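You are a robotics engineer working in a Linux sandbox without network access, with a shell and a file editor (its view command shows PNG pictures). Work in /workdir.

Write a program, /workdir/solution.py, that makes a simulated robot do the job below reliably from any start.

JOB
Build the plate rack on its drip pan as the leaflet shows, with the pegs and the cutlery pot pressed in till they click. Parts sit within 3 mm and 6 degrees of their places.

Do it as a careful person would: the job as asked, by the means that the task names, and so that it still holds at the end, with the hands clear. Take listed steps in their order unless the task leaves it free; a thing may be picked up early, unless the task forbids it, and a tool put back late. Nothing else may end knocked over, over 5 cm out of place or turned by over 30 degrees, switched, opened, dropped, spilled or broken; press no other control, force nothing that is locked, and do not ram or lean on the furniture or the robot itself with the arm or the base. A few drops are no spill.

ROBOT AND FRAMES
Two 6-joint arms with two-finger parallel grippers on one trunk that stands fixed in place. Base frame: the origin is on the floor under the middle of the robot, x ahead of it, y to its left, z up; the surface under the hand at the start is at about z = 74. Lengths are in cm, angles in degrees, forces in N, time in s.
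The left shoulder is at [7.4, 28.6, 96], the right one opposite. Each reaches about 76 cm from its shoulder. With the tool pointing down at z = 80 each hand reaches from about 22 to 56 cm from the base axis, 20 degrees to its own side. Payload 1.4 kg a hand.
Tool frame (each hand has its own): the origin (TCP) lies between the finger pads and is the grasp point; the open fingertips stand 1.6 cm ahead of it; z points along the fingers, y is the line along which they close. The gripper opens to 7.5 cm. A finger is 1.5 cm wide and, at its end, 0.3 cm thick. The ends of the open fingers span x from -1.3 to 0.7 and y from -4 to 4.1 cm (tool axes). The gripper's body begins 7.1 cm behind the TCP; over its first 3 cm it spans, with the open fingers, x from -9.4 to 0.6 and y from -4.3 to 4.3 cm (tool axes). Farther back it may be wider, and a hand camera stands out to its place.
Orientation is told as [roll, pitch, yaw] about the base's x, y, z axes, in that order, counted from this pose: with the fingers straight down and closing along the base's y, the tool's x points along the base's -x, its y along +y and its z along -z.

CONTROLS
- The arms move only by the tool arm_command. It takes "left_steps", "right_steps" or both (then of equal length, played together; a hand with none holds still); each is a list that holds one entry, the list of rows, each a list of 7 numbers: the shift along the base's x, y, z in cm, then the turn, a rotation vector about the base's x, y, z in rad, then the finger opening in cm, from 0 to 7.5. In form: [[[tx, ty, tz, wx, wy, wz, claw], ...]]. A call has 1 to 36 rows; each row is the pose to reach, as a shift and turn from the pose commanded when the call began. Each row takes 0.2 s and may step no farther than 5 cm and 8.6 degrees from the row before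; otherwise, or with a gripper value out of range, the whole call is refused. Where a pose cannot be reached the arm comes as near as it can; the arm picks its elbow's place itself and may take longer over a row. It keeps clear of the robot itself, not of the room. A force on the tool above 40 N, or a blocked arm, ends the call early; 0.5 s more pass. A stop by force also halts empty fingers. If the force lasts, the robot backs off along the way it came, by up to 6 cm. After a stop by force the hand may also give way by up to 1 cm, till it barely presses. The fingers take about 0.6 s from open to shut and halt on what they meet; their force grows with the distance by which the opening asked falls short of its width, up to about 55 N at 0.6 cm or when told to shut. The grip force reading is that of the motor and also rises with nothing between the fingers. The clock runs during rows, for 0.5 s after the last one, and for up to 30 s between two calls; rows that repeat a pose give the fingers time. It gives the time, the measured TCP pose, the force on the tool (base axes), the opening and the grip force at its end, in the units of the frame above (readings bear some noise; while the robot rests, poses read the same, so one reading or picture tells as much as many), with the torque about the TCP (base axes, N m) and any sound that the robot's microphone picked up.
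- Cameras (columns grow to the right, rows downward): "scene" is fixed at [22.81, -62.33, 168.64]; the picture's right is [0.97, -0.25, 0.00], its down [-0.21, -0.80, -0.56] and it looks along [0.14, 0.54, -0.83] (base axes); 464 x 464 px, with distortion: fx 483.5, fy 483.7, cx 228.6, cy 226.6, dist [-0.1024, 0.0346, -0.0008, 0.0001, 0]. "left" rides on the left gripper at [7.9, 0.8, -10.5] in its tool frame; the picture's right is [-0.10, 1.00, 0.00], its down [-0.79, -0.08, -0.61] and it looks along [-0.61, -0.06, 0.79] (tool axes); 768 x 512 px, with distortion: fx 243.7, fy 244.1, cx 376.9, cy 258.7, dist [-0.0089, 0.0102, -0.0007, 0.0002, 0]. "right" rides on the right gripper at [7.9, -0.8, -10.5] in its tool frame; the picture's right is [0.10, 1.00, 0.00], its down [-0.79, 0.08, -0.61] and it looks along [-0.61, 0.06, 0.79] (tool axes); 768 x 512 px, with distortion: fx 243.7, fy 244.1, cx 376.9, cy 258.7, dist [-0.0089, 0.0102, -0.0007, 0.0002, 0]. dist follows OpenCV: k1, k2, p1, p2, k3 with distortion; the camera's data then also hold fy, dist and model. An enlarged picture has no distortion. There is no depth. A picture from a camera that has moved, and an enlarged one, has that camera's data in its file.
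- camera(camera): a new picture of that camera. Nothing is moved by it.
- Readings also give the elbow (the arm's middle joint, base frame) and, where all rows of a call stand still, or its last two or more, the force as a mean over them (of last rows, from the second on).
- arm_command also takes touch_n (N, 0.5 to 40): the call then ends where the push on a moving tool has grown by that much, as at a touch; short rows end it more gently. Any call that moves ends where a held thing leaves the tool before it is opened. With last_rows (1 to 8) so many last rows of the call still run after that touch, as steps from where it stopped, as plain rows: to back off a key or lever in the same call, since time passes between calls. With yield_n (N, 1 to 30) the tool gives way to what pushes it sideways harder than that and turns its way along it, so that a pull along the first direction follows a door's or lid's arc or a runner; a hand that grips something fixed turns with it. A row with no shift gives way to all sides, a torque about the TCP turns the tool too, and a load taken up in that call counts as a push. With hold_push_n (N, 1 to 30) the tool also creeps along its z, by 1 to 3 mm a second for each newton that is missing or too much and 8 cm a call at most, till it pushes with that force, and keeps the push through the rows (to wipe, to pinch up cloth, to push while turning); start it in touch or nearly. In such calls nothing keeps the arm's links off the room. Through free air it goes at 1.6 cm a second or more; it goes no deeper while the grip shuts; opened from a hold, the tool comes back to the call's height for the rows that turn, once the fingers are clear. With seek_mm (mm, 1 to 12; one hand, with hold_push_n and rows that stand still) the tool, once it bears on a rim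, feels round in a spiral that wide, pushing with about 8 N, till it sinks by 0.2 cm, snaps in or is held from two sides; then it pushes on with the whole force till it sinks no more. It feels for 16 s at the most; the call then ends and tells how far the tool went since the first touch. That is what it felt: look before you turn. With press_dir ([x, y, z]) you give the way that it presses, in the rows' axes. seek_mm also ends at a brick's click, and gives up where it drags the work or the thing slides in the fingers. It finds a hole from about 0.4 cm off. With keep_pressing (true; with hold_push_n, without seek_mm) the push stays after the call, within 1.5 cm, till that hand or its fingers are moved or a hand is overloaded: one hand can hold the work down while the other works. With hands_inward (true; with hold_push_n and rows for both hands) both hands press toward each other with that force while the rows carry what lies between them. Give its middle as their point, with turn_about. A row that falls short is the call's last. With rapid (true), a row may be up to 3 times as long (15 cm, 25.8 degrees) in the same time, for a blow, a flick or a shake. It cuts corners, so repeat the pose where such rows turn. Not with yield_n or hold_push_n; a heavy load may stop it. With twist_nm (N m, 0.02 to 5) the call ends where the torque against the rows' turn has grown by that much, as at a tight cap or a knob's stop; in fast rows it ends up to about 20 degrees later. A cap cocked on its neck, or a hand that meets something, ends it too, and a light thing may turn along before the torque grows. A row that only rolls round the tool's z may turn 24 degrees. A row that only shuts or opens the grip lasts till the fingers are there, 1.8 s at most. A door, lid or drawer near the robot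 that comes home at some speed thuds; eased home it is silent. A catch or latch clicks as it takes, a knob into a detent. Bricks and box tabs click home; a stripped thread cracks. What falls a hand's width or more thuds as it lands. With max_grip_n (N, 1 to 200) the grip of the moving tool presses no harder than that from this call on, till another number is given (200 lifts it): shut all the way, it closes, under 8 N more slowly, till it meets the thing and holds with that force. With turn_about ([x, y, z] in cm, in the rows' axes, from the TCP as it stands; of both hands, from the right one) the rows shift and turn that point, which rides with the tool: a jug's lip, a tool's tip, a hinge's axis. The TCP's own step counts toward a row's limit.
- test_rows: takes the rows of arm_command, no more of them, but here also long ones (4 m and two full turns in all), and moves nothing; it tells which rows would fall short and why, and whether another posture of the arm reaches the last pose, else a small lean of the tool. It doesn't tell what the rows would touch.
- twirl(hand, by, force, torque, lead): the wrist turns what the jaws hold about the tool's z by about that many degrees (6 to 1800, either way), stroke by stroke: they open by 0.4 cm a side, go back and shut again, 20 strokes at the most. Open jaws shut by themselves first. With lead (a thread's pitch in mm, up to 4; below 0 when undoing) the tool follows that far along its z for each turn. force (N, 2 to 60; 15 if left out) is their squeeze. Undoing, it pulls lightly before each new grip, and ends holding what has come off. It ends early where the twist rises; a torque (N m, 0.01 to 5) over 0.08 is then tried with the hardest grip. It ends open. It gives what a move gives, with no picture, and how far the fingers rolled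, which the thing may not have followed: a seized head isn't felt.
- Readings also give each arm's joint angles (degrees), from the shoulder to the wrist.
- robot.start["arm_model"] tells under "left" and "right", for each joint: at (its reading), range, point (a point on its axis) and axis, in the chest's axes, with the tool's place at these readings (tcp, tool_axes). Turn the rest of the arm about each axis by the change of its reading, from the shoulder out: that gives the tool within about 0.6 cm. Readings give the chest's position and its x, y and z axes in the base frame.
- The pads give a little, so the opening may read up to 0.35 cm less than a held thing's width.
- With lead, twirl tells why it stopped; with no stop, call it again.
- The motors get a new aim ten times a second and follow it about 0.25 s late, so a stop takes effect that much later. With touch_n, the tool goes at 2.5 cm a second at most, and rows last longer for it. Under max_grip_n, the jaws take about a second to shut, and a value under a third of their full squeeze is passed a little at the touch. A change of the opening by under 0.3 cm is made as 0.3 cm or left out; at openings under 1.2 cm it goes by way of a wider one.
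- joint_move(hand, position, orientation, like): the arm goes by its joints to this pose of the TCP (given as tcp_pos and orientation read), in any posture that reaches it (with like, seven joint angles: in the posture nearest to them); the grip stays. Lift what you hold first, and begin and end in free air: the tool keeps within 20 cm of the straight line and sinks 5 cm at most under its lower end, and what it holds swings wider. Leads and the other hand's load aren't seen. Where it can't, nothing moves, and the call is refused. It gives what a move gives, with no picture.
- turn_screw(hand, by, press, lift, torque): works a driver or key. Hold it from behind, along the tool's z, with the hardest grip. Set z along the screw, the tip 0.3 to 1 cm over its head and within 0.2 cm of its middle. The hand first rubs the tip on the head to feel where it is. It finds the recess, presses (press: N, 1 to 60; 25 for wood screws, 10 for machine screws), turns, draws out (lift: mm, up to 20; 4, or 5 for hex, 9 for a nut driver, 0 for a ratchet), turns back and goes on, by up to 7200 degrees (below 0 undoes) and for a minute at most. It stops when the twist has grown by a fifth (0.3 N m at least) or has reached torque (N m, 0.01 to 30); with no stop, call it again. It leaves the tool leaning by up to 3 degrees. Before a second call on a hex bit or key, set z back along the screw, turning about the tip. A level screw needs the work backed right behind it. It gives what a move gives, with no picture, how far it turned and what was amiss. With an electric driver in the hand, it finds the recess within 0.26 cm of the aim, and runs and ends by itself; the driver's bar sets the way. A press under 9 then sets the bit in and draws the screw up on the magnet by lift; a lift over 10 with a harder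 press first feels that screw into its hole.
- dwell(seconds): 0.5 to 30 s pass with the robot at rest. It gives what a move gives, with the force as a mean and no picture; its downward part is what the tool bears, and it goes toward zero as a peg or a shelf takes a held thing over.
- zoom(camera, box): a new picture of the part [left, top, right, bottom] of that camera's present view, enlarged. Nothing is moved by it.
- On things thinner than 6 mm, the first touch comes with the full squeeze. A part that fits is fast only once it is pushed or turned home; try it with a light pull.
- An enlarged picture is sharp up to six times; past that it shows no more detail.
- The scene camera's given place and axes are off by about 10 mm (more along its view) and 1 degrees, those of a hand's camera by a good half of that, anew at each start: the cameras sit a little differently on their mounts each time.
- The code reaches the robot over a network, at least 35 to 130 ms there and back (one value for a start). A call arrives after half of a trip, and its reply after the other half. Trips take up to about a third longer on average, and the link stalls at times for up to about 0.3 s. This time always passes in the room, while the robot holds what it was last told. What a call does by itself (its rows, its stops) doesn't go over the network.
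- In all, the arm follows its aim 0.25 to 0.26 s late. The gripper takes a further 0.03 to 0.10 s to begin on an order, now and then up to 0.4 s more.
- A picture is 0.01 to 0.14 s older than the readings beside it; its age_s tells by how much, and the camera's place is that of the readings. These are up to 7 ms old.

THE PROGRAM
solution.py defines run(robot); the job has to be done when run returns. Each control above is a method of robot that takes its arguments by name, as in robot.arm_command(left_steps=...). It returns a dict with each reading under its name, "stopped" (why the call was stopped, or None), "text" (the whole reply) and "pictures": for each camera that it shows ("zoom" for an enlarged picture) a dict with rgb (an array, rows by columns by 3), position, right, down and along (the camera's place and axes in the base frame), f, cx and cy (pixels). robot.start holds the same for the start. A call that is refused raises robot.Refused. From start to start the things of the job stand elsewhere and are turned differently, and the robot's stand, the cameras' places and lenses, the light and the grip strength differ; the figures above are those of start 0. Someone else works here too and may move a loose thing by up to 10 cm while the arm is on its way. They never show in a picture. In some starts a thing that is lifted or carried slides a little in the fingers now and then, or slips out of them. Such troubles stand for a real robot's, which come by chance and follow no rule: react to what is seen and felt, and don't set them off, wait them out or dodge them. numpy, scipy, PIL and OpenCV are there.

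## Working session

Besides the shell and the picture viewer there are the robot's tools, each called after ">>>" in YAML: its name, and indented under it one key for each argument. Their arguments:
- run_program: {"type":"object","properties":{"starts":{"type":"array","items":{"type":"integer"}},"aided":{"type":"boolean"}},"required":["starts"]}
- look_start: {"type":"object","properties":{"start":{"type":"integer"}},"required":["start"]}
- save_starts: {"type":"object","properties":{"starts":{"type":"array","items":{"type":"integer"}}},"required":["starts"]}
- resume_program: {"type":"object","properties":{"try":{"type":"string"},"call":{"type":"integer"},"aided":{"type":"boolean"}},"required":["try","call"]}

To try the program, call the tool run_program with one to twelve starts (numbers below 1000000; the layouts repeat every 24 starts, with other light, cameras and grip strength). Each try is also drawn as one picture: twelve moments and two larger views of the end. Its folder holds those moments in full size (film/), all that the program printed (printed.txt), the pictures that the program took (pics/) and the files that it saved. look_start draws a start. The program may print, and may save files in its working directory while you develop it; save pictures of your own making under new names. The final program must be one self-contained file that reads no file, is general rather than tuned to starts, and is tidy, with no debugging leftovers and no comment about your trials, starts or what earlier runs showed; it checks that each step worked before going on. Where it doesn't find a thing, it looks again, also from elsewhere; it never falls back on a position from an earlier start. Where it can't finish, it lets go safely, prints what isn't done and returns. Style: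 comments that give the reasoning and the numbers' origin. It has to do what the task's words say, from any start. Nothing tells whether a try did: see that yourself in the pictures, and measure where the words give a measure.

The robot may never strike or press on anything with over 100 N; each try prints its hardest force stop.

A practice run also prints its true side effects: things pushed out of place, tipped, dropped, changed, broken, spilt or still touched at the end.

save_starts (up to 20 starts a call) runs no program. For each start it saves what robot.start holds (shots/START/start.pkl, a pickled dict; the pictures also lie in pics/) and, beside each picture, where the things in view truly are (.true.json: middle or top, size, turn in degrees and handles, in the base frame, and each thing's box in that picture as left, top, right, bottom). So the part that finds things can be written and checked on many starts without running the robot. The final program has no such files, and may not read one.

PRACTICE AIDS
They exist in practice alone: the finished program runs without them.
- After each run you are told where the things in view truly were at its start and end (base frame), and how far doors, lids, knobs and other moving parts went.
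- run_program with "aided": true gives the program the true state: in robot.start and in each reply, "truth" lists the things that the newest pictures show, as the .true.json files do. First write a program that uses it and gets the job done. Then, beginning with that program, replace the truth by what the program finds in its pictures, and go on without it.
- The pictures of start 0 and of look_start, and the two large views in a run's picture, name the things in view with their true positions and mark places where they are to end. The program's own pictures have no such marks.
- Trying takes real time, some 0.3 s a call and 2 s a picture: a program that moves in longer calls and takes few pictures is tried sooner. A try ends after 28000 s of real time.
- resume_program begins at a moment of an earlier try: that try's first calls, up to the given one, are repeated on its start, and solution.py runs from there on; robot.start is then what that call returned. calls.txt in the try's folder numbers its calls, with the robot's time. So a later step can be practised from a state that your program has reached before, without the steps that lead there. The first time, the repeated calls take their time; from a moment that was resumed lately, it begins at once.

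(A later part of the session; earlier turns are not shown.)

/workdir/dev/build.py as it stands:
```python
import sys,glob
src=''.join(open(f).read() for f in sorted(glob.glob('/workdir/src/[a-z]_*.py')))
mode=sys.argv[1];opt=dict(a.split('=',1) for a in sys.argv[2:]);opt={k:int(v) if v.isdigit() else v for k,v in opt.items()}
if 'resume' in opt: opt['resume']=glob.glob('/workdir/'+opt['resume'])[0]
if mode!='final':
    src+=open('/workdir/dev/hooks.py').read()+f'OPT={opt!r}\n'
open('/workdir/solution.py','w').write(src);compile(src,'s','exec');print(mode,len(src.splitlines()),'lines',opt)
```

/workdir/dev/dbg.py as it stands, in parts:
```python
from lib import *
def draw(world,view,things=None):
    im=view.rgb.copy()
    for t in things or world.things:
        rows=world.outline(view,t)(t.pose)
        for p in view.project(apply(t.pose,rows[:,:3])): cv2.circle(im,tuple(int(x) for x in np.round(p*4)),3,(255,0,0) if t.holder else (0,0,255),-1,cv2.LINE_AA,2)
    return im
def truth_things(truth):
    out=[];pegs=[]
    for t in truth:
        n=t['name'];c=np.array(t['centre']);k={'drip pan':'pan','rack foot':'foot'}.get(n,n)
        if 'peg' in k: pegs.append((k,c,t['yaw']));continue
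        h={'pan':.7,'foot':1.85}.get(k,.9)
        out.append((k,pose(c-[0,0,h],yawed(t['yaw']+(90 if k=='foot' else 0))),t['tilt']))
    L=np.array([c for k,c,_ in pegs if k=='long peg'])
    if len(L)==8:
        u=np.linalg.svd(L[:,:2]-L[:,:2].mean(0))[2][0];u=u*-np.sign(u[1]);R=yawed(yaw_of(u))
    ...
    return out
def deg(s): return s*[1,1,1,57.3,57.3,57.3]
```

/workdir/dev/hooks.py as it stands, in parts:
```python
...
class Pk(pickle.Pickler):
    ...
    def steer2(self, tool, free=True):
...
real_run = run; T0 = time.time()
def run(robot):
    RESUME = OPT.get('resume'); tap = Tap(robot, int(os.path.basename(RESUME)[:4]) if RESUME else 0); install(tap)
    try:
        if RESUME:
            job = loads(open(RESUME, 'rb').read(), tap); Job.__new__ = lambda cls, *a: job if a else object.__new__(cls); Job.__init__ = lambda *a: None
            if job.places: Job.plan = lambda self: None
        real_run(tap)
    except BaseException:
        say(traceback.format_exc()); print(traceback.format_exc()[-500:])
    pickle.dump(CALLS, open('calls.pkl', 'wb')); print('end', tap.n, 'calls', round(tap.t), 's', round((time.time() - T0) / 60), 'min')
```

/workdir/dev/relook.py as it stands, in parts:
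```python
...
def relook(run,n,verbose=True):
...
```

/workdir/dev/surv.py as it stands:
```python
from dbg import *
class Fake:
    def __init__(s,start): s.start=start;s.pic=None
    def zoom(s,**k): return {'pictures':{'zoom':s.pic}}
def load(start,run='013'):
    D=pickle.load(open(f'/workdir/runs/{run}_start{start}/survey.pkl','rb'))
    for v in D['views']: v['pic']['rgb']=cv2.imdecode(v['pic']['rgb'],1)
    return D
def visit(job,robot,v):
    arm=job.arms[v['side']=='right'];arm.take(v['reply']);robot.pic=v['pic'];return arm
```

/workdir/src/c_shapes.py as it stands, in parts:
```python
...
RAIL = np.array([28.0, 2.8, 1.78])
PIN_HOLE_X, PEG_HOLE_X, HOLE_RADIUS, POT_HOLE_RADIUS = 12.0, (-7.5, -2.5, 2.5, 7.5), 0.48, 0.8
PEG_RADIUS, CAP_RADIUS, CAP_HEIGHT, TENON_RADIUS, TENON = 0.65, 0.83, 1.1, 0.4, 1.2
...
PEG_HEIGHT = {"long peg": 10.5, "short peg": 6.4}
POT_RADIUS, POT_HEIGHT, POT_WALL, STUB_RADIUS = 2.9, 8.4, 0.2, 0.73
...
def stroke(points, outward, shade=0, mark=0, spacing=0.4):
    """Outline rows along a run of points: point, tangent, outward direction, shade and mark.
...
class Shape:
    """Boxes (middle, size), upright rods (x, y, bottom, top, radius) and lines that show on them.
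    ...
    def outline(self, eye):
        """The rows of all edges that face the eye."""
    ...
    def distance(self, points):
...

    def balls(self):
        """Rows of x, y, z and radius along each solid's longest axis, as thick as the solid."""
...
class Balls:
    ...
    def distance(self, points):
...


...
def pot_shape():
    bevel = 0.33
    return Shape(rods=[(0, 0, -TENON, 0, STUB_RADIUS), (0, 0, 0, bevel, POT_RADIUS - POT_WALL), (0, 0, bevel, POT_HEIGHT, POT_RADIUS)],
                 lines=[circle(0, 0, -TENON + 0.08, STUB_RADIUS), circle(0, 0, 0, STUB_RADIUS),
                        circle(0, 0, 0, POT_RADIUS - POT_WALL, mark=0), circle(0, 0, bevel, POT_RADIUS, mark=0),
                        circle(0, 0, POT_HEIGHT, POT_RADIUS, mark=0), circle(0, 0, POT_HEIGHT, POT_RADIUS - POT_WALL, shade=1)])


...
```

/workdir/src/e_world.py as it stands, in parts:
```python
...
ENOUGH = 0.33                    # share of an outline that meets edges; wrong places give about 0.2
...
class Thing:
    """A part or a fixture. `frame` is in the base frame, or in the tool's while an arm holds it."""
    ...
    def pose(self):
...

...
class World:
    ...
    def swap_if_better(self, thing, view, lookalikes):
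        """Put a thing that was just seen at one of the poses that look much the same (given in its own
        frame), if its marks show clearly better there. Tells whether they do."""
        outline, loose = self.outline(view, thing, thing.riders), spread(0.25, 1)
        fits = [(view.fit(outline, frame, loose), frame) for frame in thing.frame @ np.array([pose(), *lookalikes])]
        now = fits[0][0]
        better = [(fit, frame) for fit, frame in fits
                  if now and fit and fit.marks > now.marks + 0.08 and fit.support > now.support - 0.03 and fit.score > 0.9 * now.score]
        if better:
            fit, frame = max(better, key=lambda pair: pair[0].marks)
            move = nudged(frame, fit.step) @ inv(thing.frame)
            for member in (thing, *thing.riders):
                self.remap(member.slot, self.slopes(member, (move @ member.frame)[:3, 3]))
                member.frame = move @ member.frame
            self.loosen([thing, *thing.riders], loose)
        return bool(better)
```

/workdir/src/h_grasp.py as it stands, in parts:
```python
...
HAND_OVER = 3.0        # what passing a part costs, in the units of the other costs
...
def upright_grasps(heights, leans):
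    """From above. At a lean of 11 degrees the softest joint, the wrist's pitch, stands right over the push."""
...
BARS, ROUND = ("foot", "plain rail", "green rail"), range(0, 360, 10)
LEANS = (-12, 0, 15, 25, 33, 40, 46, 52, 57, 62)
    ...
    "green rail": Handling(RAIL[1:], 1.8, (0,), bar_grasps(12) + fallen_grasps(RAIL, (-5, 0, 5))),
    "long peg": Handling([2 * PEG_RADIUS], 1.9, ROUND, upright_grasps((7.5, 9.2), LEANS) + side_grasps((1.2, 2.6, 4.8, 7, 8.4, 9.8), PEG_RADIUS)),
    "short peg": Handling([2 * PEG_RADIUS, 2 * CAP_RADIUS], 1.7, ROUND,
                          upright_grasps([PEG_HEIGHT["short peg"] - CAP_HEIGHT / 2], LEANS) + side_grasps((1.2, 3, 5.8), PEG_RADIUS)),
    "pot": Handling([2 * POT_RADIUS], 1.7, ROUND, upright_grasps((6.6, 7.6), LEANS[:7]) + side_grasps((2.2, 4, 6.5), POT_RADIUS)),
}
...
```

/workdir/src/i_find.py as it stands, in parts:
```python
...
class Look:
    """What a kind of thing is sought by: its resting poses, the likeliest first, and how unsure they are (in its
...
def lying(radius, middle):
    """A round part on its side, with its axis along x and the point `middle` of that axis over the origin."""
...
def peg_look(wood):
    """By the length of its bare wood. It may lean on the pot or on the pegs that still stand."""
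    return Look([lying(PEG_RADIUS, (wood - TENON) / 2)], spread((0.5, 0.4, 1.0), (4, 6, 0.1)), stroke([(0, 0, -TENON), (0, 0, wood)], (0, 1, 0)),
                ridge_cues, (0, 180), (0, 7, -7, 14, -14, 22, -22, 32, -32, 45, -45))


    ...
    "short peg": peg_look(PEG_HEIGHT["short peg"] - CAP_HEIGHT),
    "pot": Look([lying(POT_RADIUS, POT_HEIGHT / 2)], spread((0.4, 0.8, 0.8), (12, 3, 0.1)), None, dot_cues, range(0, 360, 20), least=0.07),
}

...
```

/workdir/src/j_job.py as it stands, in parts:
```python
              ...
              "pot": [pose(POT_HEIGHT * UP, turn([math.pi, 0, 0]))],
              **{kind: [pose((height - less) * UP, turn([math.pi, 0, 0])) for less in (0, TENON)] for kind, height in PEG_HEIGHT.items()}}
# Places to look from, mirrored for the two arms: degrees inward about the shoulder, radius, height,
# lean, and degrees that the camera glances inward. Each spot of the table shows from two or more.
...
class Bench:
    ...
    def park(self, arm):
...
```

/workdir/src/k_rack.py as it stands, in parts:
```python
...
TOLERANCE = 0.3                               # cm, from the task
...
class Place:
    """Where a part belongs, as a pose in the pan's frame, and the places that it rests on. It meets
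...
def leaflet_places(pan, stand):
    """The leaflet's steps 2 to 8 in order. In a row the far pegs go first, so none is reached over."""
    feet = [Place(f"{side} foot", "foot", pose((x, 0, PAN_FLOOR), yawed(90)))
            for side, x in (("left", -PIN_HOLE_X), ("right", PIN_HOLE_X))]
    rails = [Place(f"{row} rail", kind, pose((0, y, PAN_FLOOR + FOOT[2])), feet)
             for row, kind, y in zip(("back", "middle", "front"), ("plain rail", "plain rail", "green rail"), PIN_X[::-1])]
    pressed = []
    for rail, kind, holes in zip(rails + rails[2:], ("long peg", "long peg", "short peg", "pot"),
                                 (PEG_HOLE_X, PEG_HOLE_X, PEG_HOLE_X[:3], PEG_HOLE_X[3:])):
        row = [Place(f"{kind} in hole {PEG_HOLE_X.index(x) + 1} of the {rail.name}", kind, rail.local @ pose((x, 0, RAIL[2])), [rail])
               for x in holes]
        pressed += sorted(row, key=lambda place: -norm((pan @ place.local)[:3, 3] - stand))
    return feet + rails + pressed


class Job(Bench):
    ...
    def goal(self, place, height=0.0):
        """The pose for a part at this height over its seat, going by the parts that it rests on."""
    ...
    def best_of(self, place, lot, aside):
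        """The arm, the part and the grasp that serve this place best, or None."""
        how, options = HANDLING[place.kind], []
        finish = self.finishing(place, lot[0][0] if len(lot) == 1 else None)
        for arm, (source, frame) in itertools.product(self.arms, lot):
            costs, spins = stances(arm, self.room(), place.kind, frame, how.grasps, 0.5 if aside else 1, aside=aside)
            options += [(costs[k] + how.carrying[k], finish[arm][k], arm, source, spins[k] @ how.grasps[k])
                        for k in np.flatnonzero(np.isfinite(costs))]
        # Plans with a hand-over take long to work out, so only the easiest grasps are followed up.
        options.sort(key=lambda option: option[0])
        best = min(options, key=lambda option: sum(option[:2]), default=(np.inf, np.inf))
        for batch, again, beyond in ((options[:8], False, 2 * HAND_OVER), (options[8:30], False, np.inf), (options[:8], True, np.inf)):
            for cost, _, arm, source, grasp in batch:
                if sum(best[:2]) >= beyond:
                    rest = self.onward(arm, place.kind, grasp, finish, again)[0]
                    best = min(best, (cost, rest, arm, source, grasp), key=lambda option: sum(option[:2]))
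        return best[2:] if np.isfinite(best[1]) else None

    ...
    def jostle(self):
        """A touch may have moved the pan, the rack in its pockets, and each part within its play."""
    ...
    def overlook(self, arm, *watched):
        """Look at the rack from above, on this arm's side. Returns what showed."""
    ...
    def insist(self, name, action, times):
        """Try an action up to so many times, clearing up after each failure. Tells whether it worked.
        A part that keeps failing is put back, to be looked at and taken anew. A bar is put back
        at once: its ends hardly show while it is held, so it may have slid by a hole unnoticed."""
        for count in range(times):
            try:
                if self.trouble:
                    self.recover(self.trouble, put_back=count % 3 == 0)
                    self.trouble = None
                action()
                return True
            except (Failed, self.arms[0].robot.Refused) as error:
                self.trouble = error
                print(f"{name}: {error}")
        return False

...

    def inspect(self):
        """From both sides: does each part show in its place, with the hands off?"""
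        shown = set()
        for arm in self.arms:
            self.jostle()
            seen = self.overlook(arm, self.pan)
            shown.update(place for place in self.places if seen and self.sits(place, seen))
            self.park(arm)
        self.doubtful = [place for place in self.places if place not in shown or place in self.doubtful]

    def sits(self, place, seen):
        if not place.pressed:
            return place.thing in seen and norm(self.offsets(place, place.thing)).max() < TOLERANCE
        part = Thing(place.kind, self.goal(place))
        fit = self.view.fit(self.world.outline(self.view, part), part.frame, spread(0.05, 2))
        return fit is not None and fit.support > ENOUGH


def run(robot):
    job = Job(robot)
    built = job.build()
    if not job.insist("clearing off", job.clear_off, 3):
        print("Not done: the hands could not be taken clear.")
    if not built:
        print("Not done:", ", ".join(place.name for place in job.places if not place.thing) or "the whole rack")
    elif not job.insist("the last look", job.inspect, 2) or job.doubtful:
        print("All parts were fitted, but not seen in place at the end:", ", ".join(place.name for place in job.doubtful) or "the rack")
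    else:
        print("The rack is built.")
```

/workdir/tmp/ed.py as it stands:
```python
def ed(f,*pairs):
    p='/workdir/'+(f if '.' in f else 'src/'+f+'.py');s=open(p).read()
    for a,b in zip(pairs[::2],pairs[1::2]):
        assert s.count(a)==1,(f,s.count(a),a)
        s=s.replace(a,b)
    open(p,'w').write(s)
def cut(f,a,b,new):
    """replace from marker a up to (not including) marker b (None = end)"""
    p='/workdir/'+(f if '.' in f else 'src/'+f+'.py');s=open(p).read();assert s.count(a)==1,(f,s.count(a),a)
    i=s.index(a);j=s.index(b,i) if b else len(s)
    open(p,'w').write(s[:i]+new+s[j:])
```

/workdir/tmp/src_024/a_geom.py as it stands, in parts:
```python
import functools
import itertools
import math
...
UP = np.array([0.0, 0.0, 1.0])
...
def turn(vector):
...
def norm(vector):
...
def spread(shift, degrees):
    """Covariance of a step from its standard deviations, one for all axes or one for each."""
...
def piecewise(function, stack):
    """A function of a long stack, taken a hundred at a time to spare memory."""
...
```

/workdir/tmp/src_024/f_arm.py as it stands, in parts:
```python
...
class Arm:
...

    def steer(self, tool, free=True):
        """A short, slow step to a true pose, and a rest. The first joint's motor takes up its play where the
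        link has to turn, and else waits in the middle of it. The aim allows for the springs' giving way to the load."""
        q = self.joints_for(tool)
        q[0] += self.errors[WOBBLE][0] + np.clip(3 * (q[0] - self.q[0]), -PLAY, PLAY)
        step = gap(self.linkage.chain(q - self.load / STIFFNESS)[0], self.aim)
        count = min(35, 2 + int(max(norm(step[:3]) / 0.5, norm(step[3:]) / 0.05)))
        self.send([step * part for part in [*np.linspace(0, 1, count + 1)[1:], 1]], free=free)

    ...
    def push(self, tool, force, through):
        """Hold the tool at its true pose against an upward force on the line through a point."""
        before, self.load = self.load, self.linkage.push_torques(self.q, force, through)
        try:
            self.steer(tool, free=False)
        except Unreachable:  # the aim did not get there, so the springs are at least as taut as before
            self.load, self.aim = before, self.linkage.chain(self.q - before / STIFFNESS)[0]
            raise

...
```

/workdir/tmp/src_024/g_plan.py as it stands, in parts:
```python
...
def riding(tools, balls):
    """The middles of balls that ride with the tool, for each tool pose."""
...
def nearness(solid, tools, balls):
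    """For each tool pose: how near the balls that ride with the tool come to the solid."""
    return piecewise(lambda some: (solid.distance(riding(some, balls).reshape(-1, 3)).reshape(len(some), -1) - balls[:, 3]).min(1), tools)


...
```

```bash
cd /workdir/tmp; cat > e48.py <<'E'
from ed import *
ed('a_geom','import functools\n','''"""Builds the plate rack on its drip pan in the leaflet's order: two feet into the pan's pockets, two plain
rails and the green one onto their pins, then eight long pegs, three short ones and the pot, each till it clicks.

The arms lie farther from their readings than the parts have play, so all is done by sight. The parts' outlines
are fitted to the hand cameras' pictures, and one Kalman filter keeps their poses along with both arms' errors.
Each part is taken by the hand that reaches it best, passed to the other one if need be, lined up over its
place and lowered or pressed in. A step is checked before the next; a part that went astray is sought anew.

Lengths are in cm, forces in N, and poses in the base frame unless it says otherwise.
"""
import functools
''')
ed('f_arm','def steer(self, tool, free=True):','def steer(self, tool, free=True, rest=1):',
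'''        """A short, slow step to a true pose, and a rest. The first joint's motor takes up its play where the
        link has to turn, and else waits in the middle of it. The aim allows for the springs' giving way to the load."""''',
'''        """A short, slow step to a true pose, and so many rows of rest. The first joint's motor takes up its play where
        the link has to turn, and else waits in the middle of it. The aim allows for the springs' giving way to the load."""''',
'count = min(35, 2 +','count = min(36 - rest, 2 +','[1:], 1]], free=free)','[1:], *[1] * rest]], free=free)',
'''        """Hold the tool at its true pose against an upward force on the line through a point."""''',
'''        """Hold the tool at its true pose against an upward force on the line through a point. A part may
        creep home and a click between two calls goes unheard, so the call lasts a second longer."""''',
'self.steer(tool, free=False)\n        except Unreachable','self.steer(tool, free=False, rest=5 if force else 1)\n        except Unreachable')
cut('k_rack','    def inspect(self):','def run(robot)','''    def inspect(self):
        """From both sides: does each part show in its place, with the hands off?"""
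        shown = set()
        for arm in self.arms:
            self.jostle()
            if self.overlook(arm, self.pan):
                shown.update(filter(self.sits, self.places))
            self.park(arm)
        self.doubtful = [place for place in self.places if place not in shown or place in self.doubtful]

    def sits(self, place):
        """Whether the last picture shows the part's outline within the tolerance of its place."""
        if place.pressed:
            part, frame, play = Thing(place.kind, self.goal(place)), self.goal(place), spread(0.05, 2)
        else:
            part, frame, play = place.thing, self.pan.frame @ place.local, spread(0.08, 0.3)
        fit = self.view.fit(self.world.outline(self.view, part), frame, play)
        return fit is not None and fit.support > ENOUGH and norm(fit.step[:3]) < TOLERANCE


''')
ed('k_rack','except (Failed, self.arms[0].robot.Refused) as error:','except (Failed, self.arms[0].robot.Refused, ValueError) as error:  # the last from a fit that degenerates')
E
python e48.py; cd ..; awk 'length>130{print FILENAME":"FNR": "length}' src/*.py; sed -n 80,140p dev/hooks.py
```

```text
src/c_shapes.py:175: 135
src/e_world.py:200: 135
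src/g_plan.py:31: 138
src/h_grasp.py:76: 146
src/h_grasp.py:78: 134
src/i_find.py:69: 145
src/i_find.py:82: 139
src/j_job.py:18: 138
src/k_rack.py:39: 134
src/k_rack.py:181: 135
src/k_rack.py:495: 136
    trace(Bench, 'pick', False, lambda self, arm, thing, grasp: f'inhand {deg(gap(inv(thing.frame), grasp))} w {arm.width}')
    trace(Bench, 'pass_over', True, lambda self, thing, m, grasp: f'inhand {deg(gap(inv(thing.frame), grasp))} w {thing.holder.width}')
    for name in 'line_up', 'lower', 'press', 'back_off', 'accept': trace(Job, name, False, off)
    push = Arm.push
    def push2(self, tool, force, through):
        push(self, tool, force, through); say(f'  [{tap.n}] push {force} miss {deg(gap(self.tool, tool))} F {self.force}')
    Arm.push = push2
    steer = Arm.steer
    def steer2(self, tool, free=True):
        m0 = gap(self.tool, tool)[:3]; steer(self, tool, free)
        if not self.load.any(): say(f'  [{tap.n}] steer{"" if free else "*"} {m0} -> {gap(self.tool, tool)[:3]} F {self.force} play {np.degrees(self.errors[6]):.2f}')
    Arm.steer = steer2
    swap = World.swap_if_better
    def swap2(self, thing, view, l):
        out = swap(self, thing, view, l)
        if out: say('  SWAPPED', thing.kind, brief(thing.frame))
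        return out
    World.swap_if_better = swap2
    recover = Job.recover; tap.troubles = 0
    def recover2(self, *a, **k):
        tap.troubles += 1
        if tap.troubles > OPT.get('troubles', 99) or time.time() > T0 + 60 * OPT.get('minutes', 999): raise KeyboardInterrupt
        return recover(self, *a, **k)
    Job.recover = recover2
    fetch = Job.fetch
    def fetch2(self, place):
        if time.time() > T0 + 60 * OPT.get('minutes', 999): raise KeyboardInterrupt
        return fetch(self, place)
    Job.fetch = fetch2
    pick = Bench.pick
    def pick2(self, arm, thing, grasp):
        tap.dropping = False; pick(self, arm, thing, grasp)
        odds = OPT.get('drop', 0) * (2 if thing.kind == 'pot' else 1) * (not thing.given_up)
        tap.dropping = tap.drops < OPT.get('drops', 3) and tap.dice.random() < odds / 100; tap.drop_width = min(7.5, arm.width + 2.5)
    Bench.pick = pick2
    places = leaflet_places
    globals()['leaflet_places'] = lambda *a: [p for p in places(*a) if not p.pressed or re.search(OPT.get('only', ''), p.name)]
    old_find = find
    def find2(world, thing, views, solids):
        t0 = time.process_time(); ok = old_find(world, thing, views, solids); say('  find', thing.kind, ok, brief(thing.frame), f'yaw {yaw_of(thing.frame[:, 0]):.0f}' if ok else '', f'cpu {time.process_time() - t0:.0f}'); return ok
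    globals()['find'] = find2
real_run = run; T0 = time.time()
def run(robot):
    RESUME = OPT.get('resume'); tap = Tap(robot, int(os.path.basename(RESUME)[:4]) if RESUME else 0); install(tap)
    try:
        if RESUME:
            job = loads(open(RESUME, 'rb').read(), tap); Job.__new__ = lambda cls, *a: job if a else object.__new__(cls); Job.__init__ = lambda *a: None
            if job.places: Job.plan = lambda self: None
        real_run(tap)
    except BaseException:
        say(traceback.format_exc()); print(traceback.format_exc()[-500:])
    pickle.dump(CALLS, open('calls.pkl', 'wb')); print('end', tap.n, 'calls', round(tap.t), 's', round((time.time() - T0) / 60), 'min')
```

```bash
cd /workdir/tmp; cat > e49.py <<'E'
from ed import *
ed('../dev/hooks.py'[3:],'def steer2(self, tool, free=True):','def steer2(self, tool, free=True, rest=1):','steer(self, tool, free)','steer(self, tool, free, rest)')
ed('c_shapes','''    return Shape(rods=[(0, 0, -TENON, 0, STUB_RADIUS), (0, 0, 0, bevel, POT_RADIUS - POT_WALL), (0, 0, bevel, POT_HEIGHT, POT_RADIUS)],''',
'''    return Shape(rods=[(0, 0, -TENON, 0, STUB_RADIUS), (0, 0, 0, bevel, POT_RADIUS - POT_WALL),
                       (0, 0, bevel, POT_HEIGHT, POT_RADIUS)],''')
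ed('e_world','''                  if now and fit and fit.marks > now.marks + 0.08 and fit.support > now.support - 0.03 and fit.score > 0.9 * now.score]''',
'''                  if now and fit and fit.marks > now.marks + 0.08
                  and fit.support > now.support - 0.03 and fit.score > 0.9 * now.score]''')
ed('g_plan','''    return piecewise(lambda some: (solid.distance(riding(some, balls).reshape(-1, 3)).reshape(len(some), -1) - balls[:, 3]).min(1), tools)''',
'''    def least(some):
        return (solid.distance(riding(some, balls).reshape(-1, 3)).reshape(len(some), -1) - balls[:, 3]).min(1)
    return piecewise(least, tools)''')
ed('h_grasp','''1.9, ROUND, upright_grasps((7.5, 9.2), LEANS) + side''','''1.9, ROUND,
                         upright_grasps((7.5, 9.2), LEANS) + side''',
'''CAP_HEIGHT / 2], LEANS) + side_grasps''','''CAP_HEIGHT / 2], LEANS)
                          + side_grasps''')
ed('i_find','''    return Look([lying(PEG_RADIUS, (wood - TENON) / 2)], spread((0.5, 0.4, 1.0), (4, 6, 0.1)), stroke([(0, 0, -TENON), (0, 0, wood)], (0, 1, 0)),
                ridge_cues, (0, 180), (0, 7, -7, 14, -14, 22, -22, 32, -32, 45, -45))''',
'''    return Look([lying(PEG_RADIUS, (wood - TENON) / 2)], spread((0.5, 0.4, 1.0), (4, 6, 0.1)),
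                stroke([(0, 0, -TENON), (0, 0, wood)], (0, 1, 0)), ridge_cues,
                turns=(0, 180), tilts=(0, 7, -7, 14, -14, 22, -22, 32, -32, 45, -45))''',
'''(12, 3, 0.1)), None, dot_cues, range(0, 360, 20), least=0.07),''','''(12, 3, 0.1)), None, dot_cues,
                turns=range(0, 360, 20), least=0.07),''')
ed('j_job','''              **{kind: [pose((height - less) * UP, turn([math.pi, 0, 0])) for less in (0, TENON)] for kind, height in PEG_HEIGHT.items()}}''',
'''              **{kind: [pose((height - less) * UP, turn([math.pi, 0, 0])) for less in (0, TENON)]
                 for kind, height in PEG_HEIGHT.items()}}''')
ed('k_rack','''        row = [Place(f"{kind} in hole {PEG_HOLE_X.index(x) + 1} of the {rail.name}", kind, rail.local @ pose((x, 0, RAIL[2])), [rail])
               for x in holes]''','''        row = [Place(f"{kind} in hole {PEG_HOLE_X.index(x) + 1} of the {rail.name}", kind,
                     rail.local @ pose((x, 0, RAIL[2])), [rail]) for x in holes]''',
'''        for batch, again, beyond in ((options[:8], False, 2 * HAND_OVER), (options[8:30], False, np.inf), (options[:8], True, np.inf)):''',
'''        rounds = (options[:8], False, 2 * HAND_OVER), (options[8:30], False, np.inf), (options[:8], True, np.inf)
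        for batch, again, beyond in rounds:''',
'''        print("All parts were fitted, but not seen in place at the end:", ", ".join(place.name for place in job.doubtful) or "the rack")''',
'''        print("Fitted, but not seen to be home:", ", ".join(place.name for place in job.doubtful) or "the rack")''')
E
python e49.py; cd ..; awk 'length>130{print FILENAME":"FNR": "length}' src/*.py; python -m pyflakes --version 2>/dev/null; python dev/build.py dev minutes=110 troubles=20
```

```text
dev 2461 lines {'minutes': 110, 'troubles': 20}
```

```bash
cd /workdir/dev; export OMP_NUM_THREADS=1 OPENBLAS_NUM_THREADS=1; cat > ../tmp/endfit2.py <<'E'
import sys,glob,os
sys.path.insert(0,'/workdir/dev'); os.chdir('/workdir/dev')
from relook import *
for r in sorted(glob.glob('/workdir/runs/025_*'))[3::8]:
    shown=set()
    for f in sorted(glob.glob(r+'/look/*.pkl'))[-2:]:
        job,arm=relook(r[-11:],int(f[-8:-4]),False);shown|={p.name for p in filter(job.sits,job.places)}
    print(r,len(shown))
E
python ../tmp/endfit2.py; timeout 300 python layouts.py 0 | tail -5
```

```text
/workdir/runs/025_start15 17
/workdir/runs/025_start23 17Traceback (most recent call last):
  File "/workdir/dev/layouts.py", line 56, in <module>
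    job=layout(s%12,np.random.default_rng(s) if s>11 else None);t0=time.time()
  File "/workdir/dev/layouts.py", line 36, in layout
    D=load(s);job=Dry(Sim(D['start']));job.log=[];job.wit=[];w=job.world;tr=truth_things(D['truth'])
  File "/workdir/dev/surv.py", line 6, in load
    D=pickle.load(open(f'/workdir/runs/{run}_start{start}/survey.pkl','rb'))
                  ~~~~^^^^^^^^^^^^^^^^^^^^^^^^^^^^^^^^^^^^^^^^^^^^^^^^^^^^^
FileNotFoundError: [Errno 2] No such file or directory: '/workdir/runs/013_start0/survey.pkl'
```

```bash
cd /workdir; df -h . | tail -1; du -sh runs; ls runs | cut -c1-3 | uniq -c; cp -r src tmp/src_026
```

```text
/dev/vda        252G   26G   57G  31% /
24G	runs
      6 016
      1 017
      1 018
      1 019
      1 020
      6 021
      6 022
     12 023
     12 024
     12 025
```

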